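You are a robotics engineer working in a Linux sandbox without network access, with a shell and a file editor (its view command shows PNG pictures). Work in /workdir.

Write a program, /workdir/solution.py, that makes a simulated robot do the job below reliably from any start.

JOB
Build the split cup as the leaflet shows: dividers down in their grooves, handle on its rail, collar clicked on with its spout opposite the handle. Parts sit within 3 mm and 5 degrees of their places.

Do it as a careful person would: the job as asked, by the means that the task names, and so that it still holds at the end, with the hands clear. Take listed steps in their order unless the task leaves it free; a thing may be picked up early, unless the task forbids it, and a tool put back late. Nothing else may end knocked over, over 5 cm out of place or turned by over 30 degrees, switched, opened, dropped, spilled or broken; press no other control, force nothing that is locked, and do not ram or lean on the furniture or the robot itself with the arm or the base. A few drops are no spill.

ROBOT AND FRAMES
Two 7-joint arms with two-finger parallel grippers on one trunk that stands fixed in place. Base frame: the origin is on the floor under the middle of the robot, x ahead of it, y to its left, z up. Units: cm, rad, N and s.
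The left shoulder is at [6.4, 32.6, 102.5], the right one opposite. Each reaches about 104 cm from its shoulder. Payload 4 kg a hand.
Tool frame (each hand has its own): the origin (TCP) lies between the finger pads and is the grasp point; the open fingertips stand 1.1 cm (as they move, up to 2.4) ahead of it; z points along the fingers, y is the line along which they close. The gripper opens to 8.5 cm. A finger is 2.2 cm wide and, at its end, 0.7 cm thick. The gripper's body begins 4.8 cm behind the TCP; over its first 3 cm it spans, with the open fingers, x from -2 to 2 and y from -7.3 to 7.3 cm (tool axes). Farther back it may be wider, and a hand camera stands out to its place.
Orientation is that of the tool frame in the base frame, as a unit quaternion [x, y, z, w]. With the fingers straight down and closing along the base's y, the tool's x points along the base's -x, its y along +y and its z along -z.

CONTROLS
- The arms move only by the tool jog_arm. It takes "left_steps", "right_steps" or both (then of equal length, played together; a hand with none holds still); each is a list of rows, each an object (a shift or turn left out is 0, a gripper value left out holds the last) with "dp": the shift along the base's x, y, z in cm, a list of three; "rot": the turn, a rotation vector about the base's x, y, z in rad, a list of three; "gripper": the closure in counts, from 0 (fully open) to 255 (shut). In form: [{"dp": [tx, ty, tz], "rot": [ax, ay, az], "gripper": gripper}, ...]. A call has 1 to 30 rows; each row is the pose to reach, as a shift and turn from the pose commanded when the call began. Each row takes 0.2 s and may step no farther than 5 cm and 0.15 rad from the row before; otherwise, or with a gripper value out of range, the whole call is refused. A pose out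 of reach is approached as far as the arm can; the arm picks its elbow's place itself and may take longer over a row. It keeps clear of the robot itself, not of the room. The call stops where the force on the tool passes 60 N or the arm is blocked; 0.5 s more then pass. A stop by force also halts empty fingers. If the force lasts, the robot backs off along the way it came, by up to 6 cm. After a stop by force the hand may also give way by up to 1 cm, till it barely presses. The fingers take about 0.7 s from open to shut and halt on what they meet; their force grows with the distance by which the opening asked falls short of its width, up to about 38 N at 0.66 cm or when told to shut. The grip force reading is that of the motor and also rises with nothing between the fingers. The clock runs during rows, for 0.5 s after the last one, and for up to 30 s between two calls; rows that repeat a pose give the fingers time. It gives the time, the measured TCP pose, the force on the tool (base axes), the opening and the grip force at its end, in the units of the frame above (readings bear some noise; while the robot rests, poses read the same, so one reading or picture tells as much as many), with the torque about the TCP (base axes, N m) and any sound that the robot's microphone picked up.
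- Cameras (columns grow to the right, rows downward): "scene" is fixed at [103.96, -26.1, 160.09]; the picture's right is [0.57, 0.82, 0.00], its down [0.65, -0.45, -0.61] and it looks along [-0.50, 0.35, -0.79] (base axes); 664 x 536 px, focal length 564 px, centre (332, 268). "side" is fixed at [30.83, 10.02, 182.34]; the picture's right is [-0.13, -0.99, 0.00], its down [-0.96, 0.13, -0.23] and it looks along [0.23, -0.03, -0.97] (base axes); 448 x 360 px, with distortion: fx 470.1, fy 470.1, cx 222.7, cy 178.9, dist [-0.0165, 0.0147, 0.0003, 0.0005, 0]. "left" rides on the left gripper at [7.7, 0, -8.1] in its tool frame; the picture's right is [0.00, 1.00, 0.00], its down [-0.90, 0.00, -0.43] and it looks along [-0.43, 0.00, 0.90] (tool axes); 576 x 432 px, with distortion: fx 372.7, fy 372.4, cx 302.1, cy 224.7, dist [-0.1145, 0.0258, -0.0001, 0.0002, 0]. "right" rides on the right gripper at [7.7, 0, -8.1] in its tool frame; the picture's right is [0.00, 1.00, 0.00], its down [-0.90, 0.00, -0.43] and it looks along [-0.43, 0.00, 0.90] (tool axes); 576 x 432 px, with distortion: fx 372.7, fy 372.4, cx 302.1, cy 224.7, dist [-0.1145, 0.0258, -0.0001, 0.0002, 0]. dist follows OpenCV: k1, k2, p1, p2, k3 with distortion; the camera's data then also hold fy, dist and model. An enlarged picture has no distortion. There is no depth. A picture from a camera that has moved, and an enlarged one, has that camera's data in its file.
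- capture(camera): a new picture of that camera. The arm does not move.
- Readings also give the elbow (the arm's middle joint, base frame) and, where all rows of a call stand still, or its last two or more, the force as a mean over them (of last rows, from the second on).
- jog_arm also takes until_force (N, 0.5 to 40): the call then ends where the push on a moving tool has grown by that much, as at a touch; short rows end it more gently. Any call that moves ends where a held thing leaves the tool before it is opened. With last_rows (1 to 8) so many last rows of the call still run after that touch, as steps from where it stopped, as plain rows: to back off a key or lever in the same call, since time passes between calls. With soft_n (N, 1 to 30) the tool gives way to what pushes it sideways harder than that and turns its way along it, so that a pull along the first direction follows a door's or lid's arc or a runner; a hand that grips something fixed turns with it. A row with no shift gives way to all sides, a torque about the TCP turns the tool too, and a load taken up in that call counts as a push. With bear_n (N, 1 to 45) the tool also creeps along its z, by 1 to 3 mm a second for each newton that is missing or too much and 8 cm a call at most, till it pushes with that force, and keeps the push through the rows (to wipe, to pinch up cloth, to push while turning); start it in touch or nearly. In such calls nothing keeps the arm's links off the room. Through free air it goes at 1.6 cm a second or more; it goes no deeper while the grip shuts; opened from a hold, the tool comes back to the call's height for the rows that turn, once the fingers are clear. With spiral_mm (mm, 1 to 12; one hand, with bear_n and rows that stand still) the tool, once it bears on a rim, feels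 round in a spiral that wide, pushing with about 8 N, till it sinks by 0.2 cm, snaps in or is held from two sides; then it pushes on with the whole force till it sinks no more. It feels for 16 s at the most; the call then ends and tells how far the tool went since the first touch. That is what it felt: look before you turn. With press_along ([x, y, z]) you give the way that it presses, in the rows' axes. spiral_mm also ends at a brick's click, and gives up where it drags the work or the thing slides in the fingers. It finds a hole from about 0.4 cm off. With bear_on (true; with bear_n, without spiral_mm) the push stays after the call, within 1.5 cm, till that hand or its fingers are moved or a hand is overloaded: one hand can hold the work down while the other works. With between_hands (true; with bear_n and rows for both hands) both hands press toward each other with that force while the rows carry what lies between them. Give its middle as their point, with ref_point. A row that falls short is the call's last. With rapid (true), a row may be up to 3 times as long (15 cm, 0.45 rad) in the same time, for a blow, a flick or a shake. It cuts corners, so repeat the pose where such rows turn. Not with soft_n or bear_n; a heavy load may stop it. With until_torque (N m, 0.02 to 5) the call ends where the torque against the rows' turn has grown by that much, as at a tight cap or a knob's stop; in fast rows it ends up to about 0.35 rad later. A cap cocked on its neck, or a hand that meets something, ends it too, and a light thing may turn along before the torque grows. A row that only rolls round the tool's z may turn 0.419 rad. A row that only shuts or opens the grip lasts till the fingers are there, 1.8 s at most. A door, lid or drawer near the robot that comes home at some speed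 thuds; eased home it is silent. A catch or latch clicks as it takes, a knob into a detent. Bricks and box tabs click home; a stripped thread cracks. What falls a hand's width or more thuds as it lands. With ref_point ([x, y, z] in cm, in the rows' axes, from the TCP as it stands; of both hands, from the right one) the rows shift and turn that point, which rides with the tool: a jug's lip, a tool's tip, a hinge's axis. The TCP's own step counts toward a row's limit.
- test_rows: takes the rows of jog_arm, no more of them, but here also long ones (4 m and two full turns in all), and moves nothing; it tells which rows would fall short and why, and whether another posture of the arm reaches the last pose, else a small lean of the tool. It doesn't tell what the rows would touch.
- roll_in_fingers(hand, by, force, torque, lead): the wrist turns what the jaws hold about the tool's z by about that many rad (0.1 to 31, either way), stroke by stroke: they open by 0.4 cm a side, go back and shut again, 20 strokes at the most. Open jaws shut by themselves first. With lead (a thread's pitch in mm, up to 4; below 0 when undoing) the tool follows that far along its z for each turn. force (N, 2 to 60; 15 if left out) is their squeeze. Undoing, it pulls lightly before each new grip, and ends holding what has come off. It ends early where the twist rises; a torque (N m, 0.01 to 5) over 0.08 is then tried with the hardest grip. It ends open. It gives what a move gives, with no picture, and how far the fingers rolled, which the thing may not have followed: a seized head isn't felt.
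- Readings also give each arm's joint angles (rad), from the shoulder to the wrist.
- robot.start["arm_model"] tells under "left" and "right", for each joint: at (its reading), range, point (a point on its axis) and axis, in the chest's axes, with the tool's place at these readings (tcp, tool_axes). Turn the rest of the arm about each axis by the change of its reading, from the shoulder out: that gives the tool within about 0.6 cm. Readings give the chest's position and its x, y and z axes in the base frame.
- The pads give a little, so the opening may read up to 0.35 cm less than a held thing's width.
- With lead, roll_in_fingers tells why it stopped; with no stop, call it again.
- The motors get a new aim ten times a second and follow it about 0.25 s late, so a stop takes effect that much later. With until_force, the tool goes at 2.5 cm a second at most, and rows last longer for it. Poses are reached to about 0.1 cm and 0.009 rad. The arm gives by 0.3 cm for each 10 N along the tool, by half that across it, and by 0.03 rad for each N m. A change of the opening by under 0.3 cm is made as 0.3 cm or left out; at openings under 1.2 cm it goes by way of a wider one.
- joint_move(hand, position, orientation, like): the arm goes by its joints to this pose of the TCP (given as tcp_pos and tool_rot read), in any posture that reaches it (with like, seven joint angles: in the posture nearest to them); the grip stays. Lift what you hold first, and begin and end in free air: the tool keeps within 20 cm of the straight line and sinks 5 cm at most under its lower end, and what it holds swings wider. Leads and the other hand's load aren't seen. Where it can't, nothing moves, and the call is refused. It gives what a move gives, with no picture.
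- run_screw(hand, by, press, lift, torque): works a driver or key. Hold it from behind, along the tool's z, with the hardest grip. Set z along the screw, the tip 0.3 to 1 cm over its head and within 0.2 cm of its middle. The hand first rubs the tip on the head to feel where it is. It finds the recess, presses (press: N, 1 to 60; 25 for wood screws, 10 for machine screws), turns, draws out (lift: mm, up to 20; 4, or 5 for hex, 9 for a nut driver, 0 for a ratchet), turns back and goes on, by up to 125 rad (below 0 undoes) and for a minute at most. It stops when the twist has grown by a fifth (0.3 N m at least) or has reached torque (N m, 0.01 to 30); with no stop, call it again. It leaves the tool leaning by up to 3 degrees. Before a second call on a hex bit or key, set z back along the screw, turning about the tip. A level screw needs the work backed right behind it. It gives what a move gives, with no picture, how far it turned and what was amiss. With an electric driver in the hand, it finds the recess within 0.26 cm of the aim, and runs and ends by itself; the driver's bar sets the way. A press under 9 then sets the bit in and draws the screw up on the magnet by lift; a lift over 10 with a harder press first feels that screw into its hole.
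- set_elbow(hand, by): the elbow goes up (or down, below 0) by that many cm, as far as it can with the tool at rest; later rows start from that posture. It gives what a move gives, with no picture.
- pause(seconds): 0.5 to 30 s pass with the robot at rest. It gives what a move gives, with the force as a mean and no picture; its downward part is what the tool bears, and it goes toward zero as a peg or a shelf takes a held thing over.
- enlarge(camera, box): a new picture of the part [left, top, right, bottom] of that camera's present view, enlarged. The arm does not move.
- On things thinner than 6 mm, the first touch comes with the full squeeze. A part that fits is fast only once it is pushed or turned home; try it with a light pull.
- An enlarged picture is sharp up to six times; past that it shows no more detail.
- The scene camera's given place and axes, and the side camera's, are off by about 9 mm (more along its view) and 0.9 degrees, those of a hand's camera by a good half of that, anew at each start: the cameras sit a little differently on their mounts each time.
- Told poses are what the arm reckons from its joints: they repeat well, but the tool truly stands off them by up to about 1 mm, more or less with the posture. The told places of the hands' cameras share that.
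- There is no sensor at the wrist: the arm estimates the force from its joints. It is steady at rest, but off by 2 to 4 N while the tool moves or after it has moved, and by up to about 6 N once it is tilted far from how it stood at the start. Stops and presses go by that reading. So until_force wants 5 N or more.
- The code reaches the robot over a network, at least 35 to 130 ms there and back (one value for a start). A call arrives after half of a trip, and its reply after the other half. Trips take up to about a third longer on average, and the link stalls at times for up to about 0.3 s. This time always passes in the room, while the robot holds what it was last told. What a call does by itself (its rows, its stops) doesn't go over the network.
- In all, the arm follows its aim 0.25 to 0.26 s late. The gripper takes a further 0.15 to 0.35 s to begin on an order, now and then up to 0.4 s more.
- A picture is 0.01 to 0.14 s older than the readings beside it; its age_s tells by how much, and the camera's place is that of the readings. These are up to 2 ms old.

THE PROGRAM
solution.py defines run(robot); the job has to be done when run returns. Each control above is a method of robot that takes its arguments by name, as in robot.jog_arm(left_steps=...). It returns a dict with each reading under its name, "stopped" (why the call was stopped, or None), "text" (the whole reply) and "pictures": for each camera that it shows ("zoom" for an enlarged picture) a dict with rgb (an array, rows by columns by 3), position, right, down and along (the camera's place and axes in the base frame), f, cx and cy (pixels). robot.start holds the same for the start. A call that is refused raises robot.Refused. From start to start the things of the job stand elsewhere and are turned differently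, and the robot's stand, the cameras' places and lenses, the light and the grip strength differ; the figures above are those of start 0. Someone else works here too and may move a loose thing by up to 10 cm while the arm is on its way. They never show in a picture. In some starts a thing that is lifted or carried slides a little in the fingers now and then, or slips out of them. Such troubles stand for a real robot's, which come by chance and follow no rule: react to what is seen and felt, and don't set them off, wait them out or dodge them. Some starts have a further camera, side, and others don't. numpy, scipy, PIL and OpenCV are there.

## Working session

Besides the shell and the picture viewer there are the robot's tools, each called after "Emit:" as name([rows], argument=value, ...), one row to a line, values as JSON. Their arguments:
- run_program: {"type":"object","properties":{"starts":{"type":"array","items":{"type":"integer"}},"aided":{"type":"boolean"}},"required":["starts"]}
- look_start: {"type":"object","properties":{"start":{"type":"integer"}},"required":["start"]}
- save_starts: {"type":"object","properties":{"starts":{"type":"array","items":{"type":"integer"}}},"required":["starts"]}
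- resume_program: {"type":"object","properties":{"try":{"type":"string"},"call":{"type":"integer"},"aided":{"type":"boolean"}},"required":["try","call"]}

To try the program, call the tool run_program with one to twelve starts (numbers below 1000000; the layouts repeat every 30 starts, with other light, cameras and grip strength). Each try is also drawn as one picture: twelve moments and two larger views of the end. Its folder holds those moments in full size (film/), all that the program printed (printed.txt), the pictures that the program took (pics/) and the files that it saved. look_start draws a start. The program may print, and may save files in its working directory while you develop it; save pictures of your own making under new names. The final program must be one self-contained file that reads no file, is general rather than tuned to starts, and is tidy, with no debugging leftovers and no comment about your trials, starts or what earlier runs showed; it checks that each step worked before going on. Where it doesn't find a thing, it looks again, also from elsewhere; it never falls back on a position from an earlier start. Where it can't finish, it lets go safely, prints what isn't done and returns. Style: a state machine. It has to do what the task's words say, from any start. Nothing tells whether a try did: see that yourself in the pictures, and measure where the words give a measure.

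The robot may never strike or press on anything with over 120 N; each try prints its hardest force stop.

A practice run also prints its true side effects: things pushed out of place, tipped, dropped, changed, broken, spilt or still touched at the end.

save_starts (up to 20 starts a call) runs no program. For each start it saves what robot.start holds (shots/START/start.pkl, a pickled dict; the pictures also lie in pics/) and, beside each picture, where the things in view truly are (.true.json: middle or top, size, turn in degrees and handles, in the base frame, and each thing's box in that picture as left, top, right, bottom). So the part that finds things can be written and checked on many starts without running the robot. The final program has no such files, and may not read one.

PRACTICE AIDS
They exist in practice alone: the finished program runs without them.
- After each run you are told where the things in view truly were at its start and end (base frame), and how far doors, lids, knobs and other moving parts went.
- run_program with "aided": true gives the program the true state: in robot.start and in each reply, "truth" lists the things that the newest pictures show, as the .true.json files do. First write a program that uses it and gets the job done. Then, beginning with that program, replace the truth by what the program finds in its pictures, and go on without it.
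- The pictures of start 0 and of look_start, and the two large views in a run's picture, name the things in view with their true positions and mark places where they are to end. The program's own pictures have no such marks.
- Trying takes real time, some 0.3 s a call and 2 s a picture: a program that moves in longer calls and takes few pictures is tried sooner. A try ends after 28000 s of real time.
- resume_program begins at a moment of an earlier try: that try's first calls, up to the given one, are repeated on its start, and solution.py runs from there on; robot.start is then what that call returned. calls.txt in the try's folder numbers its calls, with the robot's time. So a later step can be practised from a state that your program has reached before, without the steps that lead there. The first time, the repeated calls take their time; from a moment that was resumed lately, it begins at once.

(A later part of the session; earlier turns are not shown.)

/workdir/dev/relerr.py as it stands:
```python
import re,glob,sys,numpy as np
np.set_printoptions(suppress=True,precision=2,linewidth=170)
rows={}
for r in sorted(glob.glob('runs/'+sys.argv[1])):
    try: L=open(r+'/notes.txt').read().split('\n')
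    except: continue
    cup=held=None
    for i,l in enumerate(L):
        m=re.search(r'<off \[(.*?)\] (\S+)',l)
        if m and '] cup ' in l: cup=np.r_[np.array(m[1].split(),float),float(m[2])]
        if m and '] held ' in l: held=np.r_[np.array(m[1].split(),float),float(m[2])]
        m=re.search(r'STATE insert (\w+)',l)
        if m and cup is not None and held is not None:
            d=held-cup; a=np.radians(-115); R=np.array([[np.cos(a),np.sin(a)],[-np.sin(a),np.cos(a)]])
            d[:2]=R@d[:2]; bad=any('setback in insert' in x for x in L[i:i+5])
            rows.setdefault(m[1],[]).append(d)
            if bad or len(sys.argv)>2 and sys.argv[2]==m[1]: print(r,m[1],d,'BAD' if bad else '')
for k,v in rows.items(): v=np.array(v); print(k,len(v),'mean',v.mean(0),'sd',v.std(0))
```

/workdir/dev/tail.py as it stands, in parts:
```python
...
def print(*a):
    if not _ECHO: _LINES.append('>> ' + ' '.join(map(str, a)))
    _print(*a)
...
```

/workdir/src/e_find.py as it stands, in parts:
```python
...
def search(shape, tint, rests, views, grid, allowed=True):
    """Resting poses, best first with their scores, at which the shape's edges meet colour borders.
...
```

View /workdir/runs/026_start15/film.png

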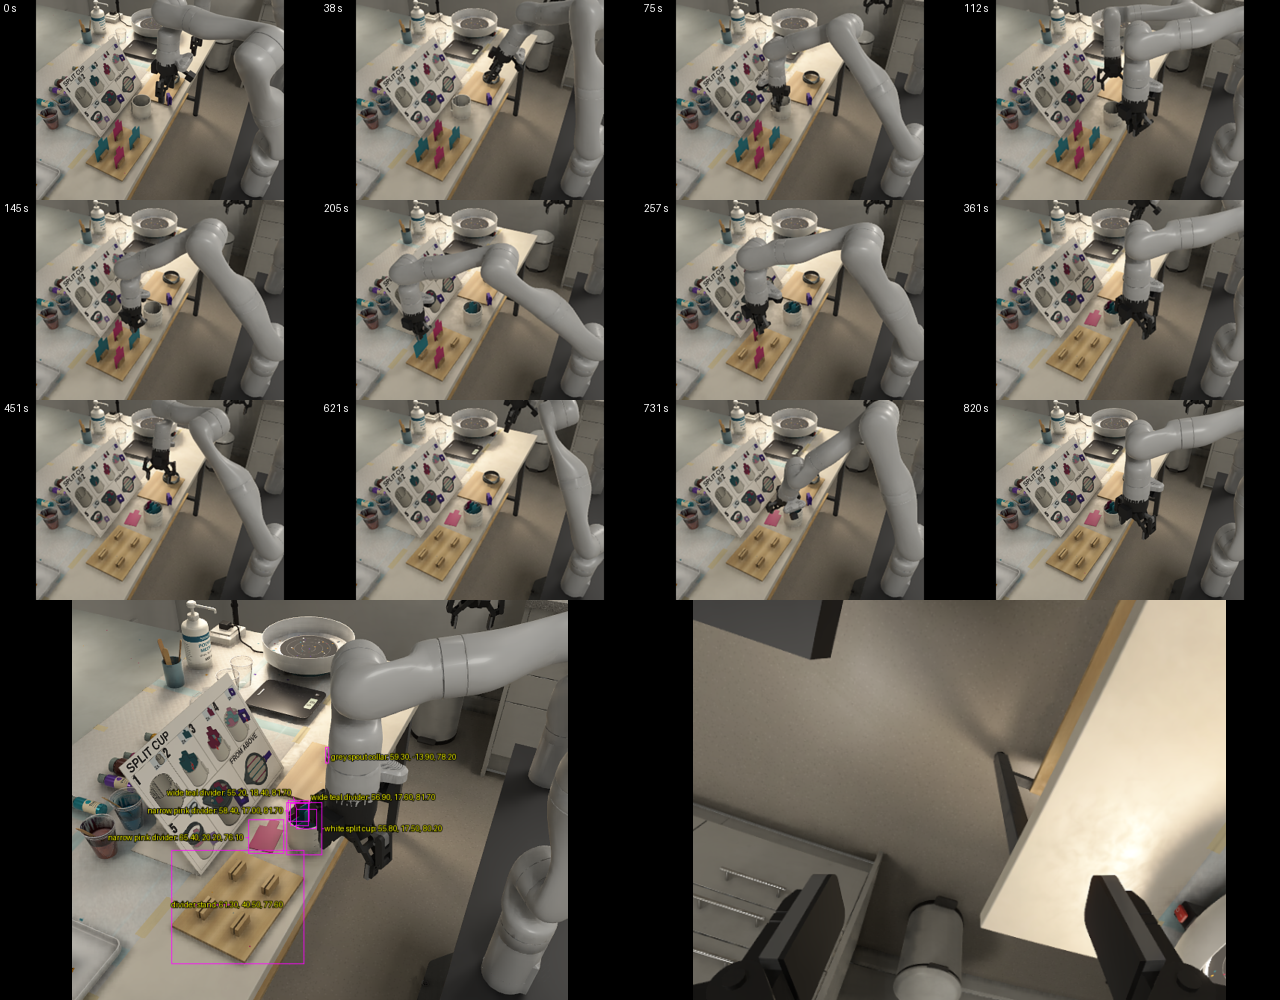

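```bash
cd /workdir && grep -B8 -A1 "setback" runs/026_start16/notes.txt | cut -c1-230; grep "loose collar" runs/026_start16/notes.txt | cut -c1-200; echo; grep -B9 -A12 "setback" runs/026_start23/notes.txt | cut -c1-230; echo; for s in 95 6 18; do grep -A70 "STATE pick collar" runs/026_start$s/notes.txt | grep -vE "STATE|  press " | cut -c1-200; echo; done
```

```text
[304] cup 0.67 t [-0.05 -0.01 -0.03] r [-0.   -0.    0.27] <off [-0.04 -0.09  0.06] 0.1 true tilt 0>
[304] check handle 0.88 t [ 0.02  0.02 -0.07] r [-0.  0. -0.] <off [-0.09 -0.03 -0.02] 0.1 true tilt 1>
[307] STATE choose handle t 401.6
[307] STATE locate collar t 401.6
[313] loose collar [(0.46)] [ 59.07 -31.62  77.06] yaw -113.9 tilt 8.1 <off [-0.36  0.47  0.14] 3.1 true tilt 12>
[316] loose collar [(0.41)] [ 59.2  -31.82  77.2 ] yaw -114.2 tilt 7.2 <off [-0.18  0.26  0.29] 2.8 true tilt 12>
[320] loose collar [(0.43)] [ 59.4  -31.6   76.95] yaw -114.2 tilt 6.4 <off [0.22 0.53 0.14] 2.8 true tilt 12>
[320] 
>> setback in locate: the collar is not where it was
[320] STATE recover collar t 418.5
[313] loose collar [(0.46)] [ 59.07 -31.62  77.06] yaw -113.9 tilt 8.1 <off [-0.36  0.47  0.14] 3.1 true tilt 12>
[316] loose collar [(0.41)] [ 59.2  -31.82  77.2 ] yaw -114.2 tilt 7.2 <off [-0.18  0.26  0.29] 2.8 true tilt 12>
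[320] loose collar [(0.43)] [ 59.4  -31.6   76.95] yaw -114.2 tilt 6.4 <off [0.22 0.53 0.14] 2.8 true tilt 12>
[363] loose collar [(0.44)] [ 59.09 -31.64  77.05] yaw -113.8 tilt 8.3 <off [-0.33  0.45  0.12] 3.2 true tilt 12>
[366] loose collar [(0.42)] [ 59.21 -31.8   77.23] yaw -114.5 tilt 7.9 <off [-0.16  0.26  0.31] 2.5 true tilt 12>
[370] loose collar [(0.94)] [ 59.16 -31.94  77.06] yaw -116.8 tilt 12.1 <off [-0.17  0.04  0.07] 0.2 true tilt 12>

[245] cup 0.89 t [0.04 0.03 0.05] r [-0.   -0.    0.01] <off [ 0.07 -0.04 -0.17] 0.0 true tilt 0>
[245] held 1.0 moved t [0.06 0.03 0.01] r [-0.03 -0.14 -0.01] to seat t [ 0.03 -0.03  8.59] r [0.1  0.16 0.14] <off [-0.   -0.05 -0.23] 0.2 true tilt 0> [(1.0), (1.0), (0.81)]
[246] STATE insert pink divider t 326.7
[248] lower 6.8 (0, 0) False t [-0.01  0.06  6.83] r [0.1  0.16 0.14] [2.3 0.2 0.2] [-0.1   0.08 -0.06]
[249] lower -0.3 (0, 0) False t [ 0.01  0.03 -0.02] r [0.14 0.   0.05] [1.1 1.8 4.1] [-0.29  0.09 -0.13]
[251] STATE check pink divider t 337.9
[253] cup 0.55 t [-0.01  0.29 -0.07] r [ 0.   -0.    0.57] <off [ 0.05 -0.06 -0.24] -0.4 true tilt 0>
[253] check pink divider 0.98 t [ 0.   -0.01  0.26] r [-0. -0.  0.] <off [ 0.   -0.06 -0.03] -0.4 true tilt 0>
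[253] 
>> setback in check: the pink divider is not seen in its place
[253] STATE recover pink divider t 337.9
[261] STATE survey pink divider t 351.1
[284] rim 0.42076781392097473 [56.2  12.   84.43]
[284] coarse pink divider 0.3 [57.37 10.44 76.64] yaw 140.0 tilt 90.0 <off [ 2.18  3.5  -5.06] 74.0 true tilt 0>
[284] coarse handle 0.57 [54.31 -1.27 76.53] yaw -130.0 tilt 0.0 <off [ 0.28  0.2  -0.37] -174.0 true tilt 0>
[284] coarse collar 0.74 [ 59.44 -14.48  76.49] yaw 30.0 tilt 0.0 <off [ 0.08  0.1  -0.39] 0.0 true tilt 0>
[284] table 75.93459203692002 edge 49.277246224051645 foot 71.87724622405165
[284] STATE measure_cup pink divider t 370.6
[290] view 0.9 [56.42 12.04 75.83] yaw -114.4 tilt 0.0 t [ 0.38 -0.31 -0.04] r [-0.16 -0.19  0.22]
[293] view 0.98 [56.39 12.01 75.78] yaw -114.4 tilt 0.0 t [ 0.38 -0.31 -0.04] r [-0.16 -0.19  0.22]
[296] view 0.96 [56.36 12.   75.77] yaw -114.4 tilt 0.0 t [ 0.38 -0.31 -0.04] r [-0.16 -0.19  0.22]
[296] mount left t [ 0.38 -0.31 -0.04] r [-0.16 -0.19  0.22] 0.83 [56.35 12.01 75.76] yaw -114.3 tilt 0.0 <off [ 0.12 -0.01 -0.19] -0.3 true tilt 0>

[314] plan right 1.72 grasp t [-4.32 -1.    3.27] r [136.66 -95.69  24.1 ] goal [66.05 15.03 83.79] yaw 65.2 tilt 0.0
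[319] before grasp 0.86 t [0.   0.04 0.03] r [ 0.02  0.08 -0.2 ] <off [-0.01  0.    0.03] -0.3 true tilt 10>
[322] gripped 0.88 41.3 [ 1.2  1.2 -0.9]
[323] lifted 0.88 [ 0.6  0.  -2.7]
[333] cup 0.83 t [-0.   -0.04  0.08] r [-0.    0.   -0.27] <off [-0.03  0.03  0.07] -0.1 true tilt 0>
[333] held 0.87 moved t [ 0.13 -0.06  0.45] r [ 1.7  -5.8  -1.36] to seat t [ 0.14 -0.07  4.55] r [ 1.66 -5.82 -0.91] <off [0.04 0.07 0.08] -0.1 true tilt 6> [(0.16), (0.26), (0.31), (0.23), (0.87)]
[337] cup 0.69 t [0.02 0.02 0.  ] r [-0.    0.    0.18] <off [-0.02  0.01  0.08] 0.1 true tilt 0>
[337] held 0.86 moved t [-0.    0.   -0.02] r [ 0.16  0.11 -0.03] to seat t [-0.01  0.08  1.65] r [0.33 0.26 0.34] <off [-0.04  0.04 -0.01] 0.4 true tilt 0> [(0.86), (0.86), (0.43)]
[340] lower 0.45 (0, 0) False t [-0.03  0.02  0.44] r [-0.1   0.06  0.25] [ 1.1  1.5 -1.9] [-0.42 -0.03  0.02]
[344] cup 0.62 t [ 0.05 -0.    0.13] r [-0.    0.   -1.43] <off [-0.06 -0.03  0.21] -1.3 true tilt 0>
[344] check collar 0.91 t [ 0. -0. -0.] r [ 0. -0. -0.] <off [ 0.03 -0.05  0.08] -0.3 true tilt 0>
[348] press plan [(1.6), (3.8), (11.4), (15.5), (9.5)] ['t [3.65 3.65 4.88] r [158.27  65.56 -25.07]', 't [-3.71 -4.02  4.84] r [-55.87 142.65   0.61]']
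[361] cup 0.74 t [-0.04 -0.03 -0.01] r [ 0.   -0.    0.16] <off [-0.06  0.02  0.2 ] -1.2 true tilt 0>
[372]    ! jog_arm ['heard: snap']
[377] cup 0.78 t [ 0.03 -0.01 -0.12] r [ 0.    0.   -0.45] <off [ 0.01 -0.01  0.08] -1.6 true tilt 0>
[377] check collar 0.95 t [ 0. -0.  0.] r [-0. -0. -0.] <off [0.   0.07 0.05] 0.4 true tilt 0>
>> the split cup is built
>> cpu 45

[367] plan right 0.5 grasp t [-4.4   0.    2.99] r [-127.28  127.28    0.  ] goal [56.9  13.97 83.8 ] yaw 67.9 tilt 0.0
[371] before grasp 0.91 t [ 0.02 -0.02  0.02] r [-0.04 -0.05 -0.07] <off [ 0.01  0.01 -0.05] 0.3 true tilt 0>
[374] gripped 0.85 31.6 [1.4 0.1 0.9]
[375] lifted 0.85 [ 1.7  0.2 -0.8]
[386] cup 0.81 t [ 0.11 -0.01 -0.04] r [-0.    0.   -0.52] <off [ 0.04 -0.06 -0.04] 0.3 true tilt 0>
[386] held 0.87 moved t [0.07 0.03 0.11] r [-0.46 -1.59  0.92] to seat t [ 0.16 -0.01  4.37] r [-0.54 -1.72  1.57] <off [ 0.05 -0.01 -0.07] -0.1 true tilt 2> [(0.52), (0.87), (0.28)]
[390] cup 0.71 t [ 0.02 -0.02  0.01] r [-0.    0.    0.07] <off [ 0.01 -0.07 -0.03] 0.4 true tilt 0>
[390] held 0.9 moved t [-0.04  0.02  0.  ] r [ 0.21 -0.06  0.12] to seat t [-0.05  0.03  1.61] r [ 0.26 -0.15  0.09] <off [-0.03 -0.08 -0.05] -0.5 true tilt 0> [(0.89), (0.9), (0.5)]
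[393] lower 0.45 (0, 0) False t [ 0.04 -0.03  0.53] r [ 0.26 -0.15  0.09] [ 0.6 -0.4  1.6] [0.07 0.15 0.06]
[397] cup 0.63 t [-0.05  0.16  0.16] r [-0.   -0.    1.13] <off [-0.01 -0.09  0.13] 1.5 true tilt 0>
[397] check collar 0.92 t [ 0.  0. -0.] r [0. 0. 0.] <off [ 0.06 -0.05 -0.  ] -0.5 true tilt 0>
[401] press plan [(0.8), (3.0), (10.1), (9.1), (6.5)] ['t [3.65 3.65 4.88] r [158.27  65.56 -25.07]', 't [-3.65 -3.65  4.88] r [-62.41 150.67   9.88]']
[414] cup 0.81 t [-0.04 -0.03 -0.03] r [-0.   -0.    0.28] <off [-0.02 -0.04  0.1 ] 1.8 true tilt 0>
[423]    ! jog_arm ['heard: snap']
[428] cup 0.78 t [-0.01  0.02 -0.11] r [-0.   -0.    0.23] <off [-0.   -0.04 -0.01] 2.0 true tilt 0>
[428] check collar 0.93 t [ 0.  0. -0.] r [0. 0. 0.] <off [-0.05  0.   -0.04] 0.0 true tilt 0>
>> the split cup is built
>> cpu 52

[310] plan right 2.16 grasp t [2.2  3.81 2.99] r [ 46.59 173.87   0.  ] goal [ 55.01 -21.    76.86] yaw 0.0 tilt 0.0
[315] before grasp 0.89 t [ 0.01 -0.    0.01] r [0.05 0.01 0.06] <off [0.02 0.01 0.03] 0.3 true tilt 0>
[318] gripped 0.84 38.8 [-1.   0.6  2.3]
[319] lifted 0.84 [-0.5 -0.2 -0.7]
[323] set down True t [-0.02 -0.04  0.05] r [-0.03 -0.11 -0.27] 0.84
[331] loose collar [(0.9)] [ 54.74 -21.55  76.9 ] yaw -0.8 tilt 0.1 <off [0.01 0.03 0.02] 0.2 true tilt 0>
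[331] plan right 0.47 grasp t [-4.4   0.    2.99] r [-127.28  127.28    0.  ] goal [51.14 -1.   83.87] yaw 65.2 tilt 0.0
[336] before grasp 0.9 t [-0.07  0.01  0.03] r [-0.02  0.09 -0.11] <off [-0.06  0.05  0.05] 0.1 true tilt 0>
[339] gripped 0.84 39.4 [-0.6 -0.4  1.3]
[340] lifted 0.84 [-0.7  1.  -1.3]
[349] cup 0.83 t [0.02 0.04 0.01] r [ 0.  -0.   0.6] <off [-0.07 -0.06  0.08] -0.2 true tilt 0>
[349] held 0.86 moved t [0.05 0.04 0.09] r [ 0.37 -1.4   0.84] to seat t [0.04 0.1  4.27] r [ 0.2  -1.2   0.41] <off [-0.03  0.01  0.03] -0.8 true tilt 1> [(0.86), (0.85), (0.21)]
[353] cup 0.67 t [ 0.01  0.02 -0.01] r [0. 0. 0.] <off [-0.05 -0.07  0.07] -0.2 true tilt 0>
[353] held 0.9 moved t [-0.03 -0.02  0.01] r [-0.05 -0.01  0.03] to seat t [-0.01  0.07  1.72] r [-0.02  0.15  0.43] <off [-0.   -0.04  0.06] 0.3 true tilt 0> [(0.9), (0.9), (0.44)]
[356] lower 0.45 (0, 0) False t [-0.02  0.04  0.52] r [-0.02  0.15  0.43] [0.2 1.5 0.5] [-0.44 -0.05 -0.08]
[360] cup 0.62 t [-0.03 -0.03  0.19] r [-0.   -0.    1.04] <off [ 0.04 -0.04  0.26] 0.9 true tilt 0>
[360] check collar 0.91 t [-0.  0. -0.] r [ 0. -0.  0.] <off [-0.05 -0.02  0.13] -0.1 true tilt 0>
[363] press plan [(0.7), (2.8), (6.5), (9.5), (6.7)] ['t [3.65 3.65 4.88] r [158.27  65.56 -25.07]', 't [-3.65 -3.65  4.88] r [-62.41 150.67   9.88]']
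[376] cup 0.75 t [-0.01 -0.03 -0.06] r [ 0.   -0.    0.34] <off [ 0.02 -0.01  0.2 ] 1.2 true tilt 0>
[385]    ! jog_arm ['heard: snap']
[390] cup 0.75 t [ 0.02  0.03 -0.11] r [-0.   -0.    0.01] <off [-0.06  0.06  0.1 ] 2.2 true tilt 0>
[390] check collar 0.95 t [ 0.  0. -0.] r [0. 0. 0.] <off [-0.06  0.08  0.07] 0.2 true tilt 0>
>> the split cup is built
>> cpu 48
```

```bash
cd /workdir && python3 dev/relerr.py '026_start*'; grep -h "lower" runs/026_start*/notes.txt | grep -v "(0, 0)" | cut -c1-200; grep -h "check " runs/026_start*/notes.txt | grep -v STATE | awk '{print $3,$4,$5}' | sed 's/divider //' | awk '{print $1,$2}' | sort | awk '{a[$1]=a[$1]" "$2} END{for(k in a) print k,a[k]}'; grep -h "loose" runs/026_start*/notes.txt | python3 -c "
import sys,re,collections
d=collections.defaultdict(list)
for l in sys.stdin:
    m=re.search(r'loose (\w+).*?\[(\(.*?\))\]',l); d[m[1]].append(max(map(float,re.findall(r'[\d.]+',m[2]))))
for k,v in d.items(): print(k,sorted(v))"
```

```text
teal 24 mean [-0.02 -0.01 -0.06 -0.19] sd [0.04 0.06 0.05 0.35]
pink 22 mean [-0.02 -0.   -0.03 -0.2 ] sd [0.04 0.05 0.06 0.4 ]
handle 10 mean [-0.09 -0.01 -0.05 -0.33] sd [0.05 0.03 0.05 0.44]
collar 10 mean [-0.02  0.01 -0.04 -0.06] sd [0.04 0.03 0.03 0.5 ]
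[171] lower 6.8 (0, 0.13) True t [0.02 0.14 7.73] r [0.02 0.01 0.3 ] [-2.4 -0.9 -1. ] [ 0.2  -0.29  0.03]
[173] lower 6.8 (0, -0.13) False t [ 0.04 -0.15  6.84] r [ 0.02  0.01 -0.21] [-3.2  0.1  0. ] [ 0.06 -0.51  0.18]
[174] lower -0.3 (0, -0.13) False t [-0.02 -0.15 -0.01] r [ 0.08  0.11 -0.21] [-3.3 -0.3  6.8] [ 0.13 -0.34  0.06]
pink  0.0 0.0 0.0 0.0 0.0 0.0 0.0 0.0 0.01 0.01 0.01 0.02 0.04 0.04 0.6 0.62 0.64 0.67 0.69 0.69 0.69 0.69 0.71 0.73 0.74 0.84 0.87 0.89 0.92 0.92 0.96 0.97 0.97 0.97 0.98 0.98 1.0
handle  0.81 0.84 0.84 0.84 0.87 0.88 0.88 0.88 0.89 0.95
teal  0.0 0.69 0.7 0.7 0.71 0.72 0.73 0.77 0.78 0.79 0.79 0.83 0.85 0.9 0.94 0.94 0.94 0.95 0.95 0.97 0.98 0.99 0.99 1.0 1.0
collar  0.25 0.69 0.75 0.77 0.85 0.9 0.91 0.91 0.92 0.92 0.93 0.93 0.93 0.93 0.94 0.95 0.95 0.95 0.95 0.95 0.95
teal [0.84, 0.85, 0.85, 0.86, 0.87, 0.87, 0.87, 0.87, 0.87, 0.87, 0.87, 0.87, 0.87, 0.87, 0.88, 0.88, 0.88, 0.88, 0.88, 0.88, 0.88, 0.88, 0.88, 0.88, 0.9]
pink [0.01, 0.03, 0.07, 0.27, 0.54, 0.59, 0.83, 0.83, 0.84, 0.84, 0.84, 0.85, 0.85, 0.85, 0.85, 0.85, 0.85, 0.85, 0.85, 0.85, 0.85, 0.85, 0.85, 0.85, 0.85, 0.85, 0.85, 0.85, 0.85, 0.86, 0.91, 0.91, 0.91, 0.92, 0.92, 0.92, 0.93]
handle [0.95, 0.95, 0.96, 0.97, 0.97, 0.97, 0.97, 0.98, 0.99, 0.99, 0.99]
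collar [0.41, 0.42, 0.43, 0.44, 0.46, 0.9, 0.91, 0.91, 0.91, 0.92, 0.92, 0.93, 0.93, 0.94, 0.96, 0.97]
```

```bash
cd /workdir && wc -l src/*.py && cat src/a_geom.py src/b_shape.py src/c_parts.py
```

```text
   93 src/a_geom.py
   80 src/b_shape.py
  134 src/c_parts.py
  242 src/d_fit.py
  174 src/e_find.py
  206 src/f_arm.py
  109 src/g_things.py
  240 src/h_bench.py
  534 src/i_job.py
 1812 total
import contextlib
import itertools
import math
from dataclasses import dataclass
from typing import NamedTuple

import cv2
import numpy as np
from scipy import ndimage
from scipy.spatial import ConvexHull
from scipy.spatial.distance import cdist
from scipy.spatial.transform import Rotation

# ---------------------------------------------------------------- poses

rad = math.radians
UP = np.array([0.0, 0.0, 1.0])


def unit(v):
    return v / max(np.linalg.norm(v), 1e-12)


def wrap(angle):
    return (angle + math.pi) % (2 * math.pi) - math.pi


def rotvec(matrix):
    return Rotation.from_matrix(matrix[:3, :3]).as_rotvec()


def pose(position=(0, 0, 0), turn=(0, 0, 0)):
    """4x4 pose from a position and a rotation vector."""
    result = np.eye(4)
    result[:3, :3] = Rotation.from_rotvec(np.array(turn, float)).as_matrix()
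    result[:3, 3] = position
    return result


def spin(x=0.0, y=0.0, z=0.0):
    return pose(turn=(x, y, z))


def shift(x=0.0, y=0.0, z=0.0):
    return pose((x, y, z))


def inverse(frame):
    return np.linalg.inv(frame)


def apply(frame, points):
    return np.asarray(points, float) @ frame[:3, :3].T + frame[:3, 3]


def apart(a, b):
    """Distance and angle between two poses."""
    return np.linalg.norm(a[:3, 3] - b[:3, 3]), np.linalg.norm(rotvec(inverse(a) @ b))


def heading_of(v):
    return math.atan2(v[1], v[0])


def toward(angle):
    return np.array([math.cos(angle), math.sin(angle), 0.0])


def angle_between(a, b):
    return math.atan2(np.linalg.norm(np.cross(a, b)), np.dot(a, b))


def swing(a, b):
    """Rotation vector of the shortest turn from direction a to direction b."""
    return unit(np.cross(a, b)) * angle_between(a, b)


def straight(start, target, pace, turns=0):
    """Poses, one for each row, that lead to the target, with so many whole twists on top."""
    lean = swing(start[:3, 2], target[:3, 2])
    twist = rotvec(inverse(pose(turn=lean) @ start) @ target)[2] + 2 * math.pi * turns
    travel = target[:3, 3] - start[:3, 3]
    turning = math.hypot(twist, np.linalg.norm(lean))
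    count = max(1, math.ceil(max(np.linalg.norm(travel) / pace, turning / 0.13)))
    return [pose(start[:3, 3] + travel * s, lean * s) @ pose(turn=rotvec(start)) @ spin(z=twist * s)
            for s in np.arange(1, count + 1) / count]


def tool_down(position, heading, pitch=0.0):
    """Fingers down, the camera facing `heading`; pitch swings the fingers that way."""
    return pose(position, (0, 0, heading)) @ spin(y=math.pi - pitch)


# ---------------------------------------------------------------- shapes

class Shape:
    """A thing as convex solids, which hide what lies behind them, and sampled edges."""

    def __init__(self, channel=(0.33, 0.34, 0.33), outline_only=False):
        self.channel = np.array(channel, np.float32)
        self.outline_only = outline_only
        self.solids = []
        self.planes = np.zeros((0, 8, 4))
        self.points = np.zeros((0, 3))
        self.tangents = np.zeros((0, 3))
        self.dark_sides = np.zeros((0, 3))
        self.radii = np.zeros(0)
        self.groups = np.zeros(0, int)

    def solid(self, corners):
        corners = np.array(corners, float)
        planes = np.unique(ConvexHull(corners).equations.round(6), axis=0)
        self.solids.append(corners)
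        self.planes = np.concatenate([self.planes, np.resize(planes, (1, 8, 4))])

    def box(self, xs, ys, zs):
        self.solid(list(itertools.product(xs, ys, zs)))

    def tube(self, radii, zs, start=0.0, end=2 * math.pi, pieces=24):
        for a, b in itertools.pairwise(np.linspace(start, end, pieces + 1)):
            self.solid([toward(t) * r + UP * z for t in (a, b) for r in radii for z in zs])

    def samples(self, points, tangents, dark_sides, radius, group):
        self.points = np.vstack([self.points, points])
        self.tangents = np.vstack([self.tangents, np.broadcast_to(tangents, points.shape)])
        self.dark_sides = np.vstack([self.dark_sides, np.broadcast_to(dark_sides, points.shape)])
        self.radii = np.r_[self.radii, np.full(len(points), radius)]
        self.groups = np.r_[self.groups, np.full(len(points), group)]

    def line(self, a, b, count, radius=0.0, group=0, dark_side=(0, 0, 0)):
        """A straight edge; `radius` is that of its rounding, about the line from a to b."""
        a, b = np.array(a, float), np.array(b, float)
        share = (np.arange(count)[:, None] + 1) / (count + 1)
        self.samples(a + (b - a) * share, unit(b - a), dark_side, radius, group)

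    def arc(self, r, z, count, start=0.0, end=2 * math.pi, group=0, dark_side=0):
        """A round edge; dark_side is 1 where it is darker outside, -1 inside, 0 either."""
        t = start + (end - start) * (np.arange(count) + 0.5) / count
        radial = np.c_[np.cos(t), np.sin(t), np.zeros(count)]
        self.samples(radial * r + UP * z, np.cross(UP, radial), radial * dark_side, 0.0, group)

    def prism(self, outline, along, counts, radius=0.0):
        """The edges of a closed outline swept by the vector `along`."""
        outline = np.array(outline, float)
        for a, b, count in zip(outline, np.roll(outline, -1, 0), counts):
            self.line(a, b, count, radius)
            self.line(a + along, b + along, count, radius)
            self.line(a, a + along, round(np.linalg.norm(along) * 2.5), radius)

    def crossed(self, eye, points, until):
        """Whether each ray from eye to its point, up to that share of its length, meets a solid."""
        normals, offsets = self.planes[..., :3].reshape(-1, 3), self.planes[..., 3].ravel()
        start = normals @ eye + offsets
        rate = (points - eye) @ normals.T
        rate[np.abs(rate) < 1e-9] = 1e-9
        cut = -start / rate
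        grid = (len(points), len(self.planes), 8)
        enter = np.where(rate < 0, cut, 0.0).reshape(grid).max(2)
        leave = np.where(rate > 0, cut, np.inf).reshape(grid).min(2)
        return (enter < np.minimum(leave, np.reshape(until, (-1, 1)))).any(1)

    def distance(self, points):
        """Distance of each point from the nearest solid (a lower bound; negative inside)."""
        normals, offsets = self.planes[..., :3].reshape(-1, 3), self.planes[..., 3].ravel()
        by_faces = (points @ normals.T + offsets).reshape(len(points), -1, 8).max(2)
        low, high = np.array([(solid.min(0), solid.max(0)) for solid in self.solids]).swapaxes(0, 1)
        by_box = np.linalg.norm(points[:, None] - np.clip(points[:, None], low, high), axis=2)
        return np.where(by_box > 0, np.maximum(by_faces, by_box), by_faces).min(1)

    def corners(self):
        return np.concatenate(self.solids)


# The cup's origin is the middle of its foot; its x points at the rail. Lengths are in cm.
CUP_INNER, CUP_OUTER, CUP_HEIGHT, CUP_FLOOR = 4.19, 4.48, 8.5, 0.4
GROOVES = {"teal": 0.9, "pink": 2.6}
RAIL_X, RAIL_FOOT, RAIL_TOP = 5.05, 1.43, 6.55
RIM, OUTER_RIM, RIBS, RAIL = range(4)
DIVIDER_HEIGHT, DIVIDER_SHOULDER, DIVIDER_HALF, TAB_HALF = 10.6, 7.9, 0.11, 1.3
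DIVIDER_WIDTHS = {"teal": 8.0, "pink": 6.2}
HANDLE_HEIGHT = 5.0
COLLAR_INNER, COLLAR_OUTER, COLLAR_SKIRT, COLLAR_HEIGHT = 4.1, 4.42, 1.2, 2.6
RING, SPOUT = range(2)
CHANNELS = {"teal": (-1, 0, 1), "pink": (1, -2, 1), "purple": (0, -1, 1)}


def cup_shape():
    shape = Shape()
    shape.tube((CUP_INNER, CUP_OUTER), (0, CUP_HEIGHT))
    shape.arc(CUP_INNER, CUP_HEIGHT, 90, group=RIM, dark_side=-1)
    shape.arc(CUP_OUTER, CUP_HEIGHT, 60, group=OUTER_RIM, dark_side=1)
    for mirror in itertools.product((1, -1), (1, -1), (1,)):
        m = np.array(mirror)
        for (groove, end), side in itertools.product(zip(GROOVES.values(), (3.49, 2.59)), (1, -1)):
            near, far = groove + side * 0.145, groove + side * 0.355
            wall = math.sqrt(CUP_INNER ** 2 - far ** 2)
            section = ((near, CUP_FLOOR), (far, CUP_FLOOR), (near, 7.7), (far, 8.27))
            shape.solid([m * (x, y, z) for x in (end, wall) for y, z in section])
            shape.line(m * (end, near, 3), m * (end, near, 7.7), 6, group=RIBS)
            shape.line(m * (end, far, 3), m * (end, far, 8.2), 6, group=RIBS)
    shape.box((4.9, 5.2), (-0.7, 0.7), (RAIL_FOOT, 6.3))
    shape.box((4.4, 4.9), (-0.25, 0.25), (RAIL_FOOT, 6.3))
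    shape.box((4.4, 5.62), (-1.04, 1.04), (0.93, RAIL_FOOT))
    for side in (-1, 1):
        for x in (4.9, 5.2):
            shape.line((x, 0.7 * side, RAIL_FOOT), (x, 0.7 * side, 6.3), 16, group=RAIL)
        shape.line((4.5, 1.04 * side, RAIL_FOOT), (5.62, 1.04 * side, RAIL_FOOT), 4, group=RAIL)
    shape.line((5.62, -1.04, 0.93), (5.62, 1.04, 0.93), 7, group=RAIL)
    return shape


def divider_shape(colour):
    """Origin at the middle of the lower edge, x along the width."""
    shape = Shape(CHANNELS[colour], outline_only=True)
    w, t, tab = DIVIDER_WIDTHS[colour] / 2, DIVIDER_HALF, TAB_HALF
    low, top = DIVIDER_SHOULDER, DIVIDER_HEIGHT
    shape.box((-w, w), (-t, t), (0, low))
    shape.box((-tab, tab), (-t, t), (low, top))
    for y in (-t, t):
        for k in (1, -1):
            shape.line((k * w, y, 0.3), (k * w, y, low), 18)
            shape.line((k * w, y, low), (k * tab, y, low), 7)
            shape.line((k * tab, y, low), (k * tab, y, top - 0.3), 6)
        shape.line((0.2 - w, y, 0), (w - 0.2, y, 0), 14)
        shape.line((0.3 - tab, y, top), (tab - 0.3, y, top), 6)
    return shape


def handle_shape():
    """Origin at the lower end of the slot, x toward the loop."""
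    shape = Shape(CHANNELS["purple"], outline_only=True)
    height, rounding = (0, HANDLE_HEIGHT), 0.12
    for k in (1, -1):
        shape.box((-0.45, 0.2), (0.74 * k, 1.04 * k), height)
        shape.box((-0.45, -0.2), (0.33 * k, 0.74 * k), height)
    shape.box((0.2, 0.52), (-1.04, 1.04), height)
    half = [(-0.2, 0.33), (-0.45, 0.33), (-0.45, 1.04), (0.52, 1.04)]
    outline = [(x, y, 0) for x, y in half] + [(x, -y, 0) for x, y in half[::-1]]
    shape.prism(outline, UP * HANDLE_HEIGHT, (0, 3, 4, 8, 4, 3, 0, 0))
    loop = ((0.52, 0.18), (3.66, 0.18), (3.66, 4.82), (0.52, 4.82),
            (0.52, 4.38), (3.0, 4.38), (3.0, 0.62), (0.52, 0.62))
    for xs, zs in (((0.52, 3.66), (0.18, 0.62)), ((0.52, 3.66), (4.38, 4.82)),
                   ((3.0, 3.66), (0.18, 4.82))):
        shape.box(xs, (-0.675, 0.675), zs)
    shape.prism([(x, -0.675, z) for x, z in loop], np.array([0, 1.35, 0]),
                (10, 14, 10, 0, 6, 8, 6, 0), rounding)
    return shape


def collar_shape():
    """Origin in the middle of the skirt's lower end, x toward the spout."""
    shape = Shape((1, 0, 0))
    inner, outer, skirt, flange, top = COLLAR_INNER, COLLAR_OUTER, COLLAR_SKIRT, 1.53, COLLAR_HEIGHT
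    gap, tip, lip = (0.62, 2 * math.pi - 0.62), 6.79, 1.92
    shape.tube((4.58, 4.85), (0.04, skirt))
    shape.tube((inner, 4.83), (skirt, flange))
    shape.tube((inner, outer), (flange, top), *gap, 20)
    shape.solid([(inner, y, z) for y in (-2.2, 2.2) for z in (skirt, flange)]
                + [(tip, y, z) for y in (-0.74, 0.74) for z in (lip, lip + 0.2)])
    for k in (1, -1):
        shape.solid([(4, k * y, z) for y in (1.92, 2.67) for z in (skirt, top)]
                    + [(tip, k * y, z) for y in (0.43, 0.74) for z in (lip, top)])
        shape.line((4, k * 2.67, top), (tip, k * 0.74, top), 14, group=SPOUT)
        shape.line((4, k * 1.92, top), (tip, k * 0.43, top), 8, group=SPOUT)
        shape.line((4, k * 2.67, skirt), (tip, k * 0.74, lip), 8, group=SPOUT)
    shape.line((tip, -0.74, lip), (tip, 0.74, lip), 5, group=SPOUT)
    shape.arc(inner, top, 60, *gap)
    shape.arc(outer, top, 60, *gap)
    shape.arc(4.83, flange, 40, *gap)
    shape.arc(inner, skirt, 50)
    shape.arc(4.85, 0.04, 60, dark_side=-1)
    shape.arc(4.58, 0.04, 60, dark_side=1)
    return shape


def fingertip(gap):
    """How far the fingertips stand ahead of the TCP at this opening."""
    return 2.4 - 1.3 * (gap / 8.52) ** 2


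def hand_shape(gap):
    """The hand in its tool frame, a little oversize, as it hides things from a camera."""
    shape, tip, half = Shape(), fingertip(gap), gap / 2
    for k in (1, -1):
        shape.box((-1.25, 1.25), (k * max(half - 0.08, 0), k * (half + 1.4)), (tip - 4, tip + 0.15))
        shape.solid([(x, k * y, z) for x in (-1.9, 1.9) for y, z in (
            (half + 0.3, tip - 1.7), (half + 1.8, tip - 1.7), (half + 0.3, -7), (7.5, -5))])
    shape.box((-4.0, 4.0), (-4.5, 4.5), (-30, -7))
    return shape


def hand_spheres(gap):
    """The hand, its camera and the wrist as rows of x, y, z and radius in the tool frame."""
    tip, half = fingertip(gap), gap / 2
    spheres = [(x, k * (half + 0.37), tip - back, 0.42) for k in (1, -1)
               for x in (-0.75, 0, 0.75) for back in (0.4, 1.1, 1.8, 2.5)]
    for k in (1, -1):
        spheres += [(x, k * (half + 0.95), tip - back, 0.35)
                    for x in (-0.4, 0.4) for back in (0.65, 1.3, 2.0, 2.7)]
        spheres += [(0, k * (half + 1.2), tip - 4.2, 1.3), (0, k * (half + 2.2), tip - 5.2, 1.5),
                    (0, k * (half / 2 + 3.2), -4.5, 1.8)]
    spheres += [(0, y, -6.8, 2.0) for y in (-5.3, -2.6, 0, 2.6, 5.3)]
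    spheres += [(0, 0, z, 4.7) for z in (-12, -17, -22, -27, -31)]
    spheres += [(8.2, 0, -9.2, 3.1), (5.5, 0, -12, 2.0), (6, 0, -18, 4.5)]
    return np.array(spheres)
```

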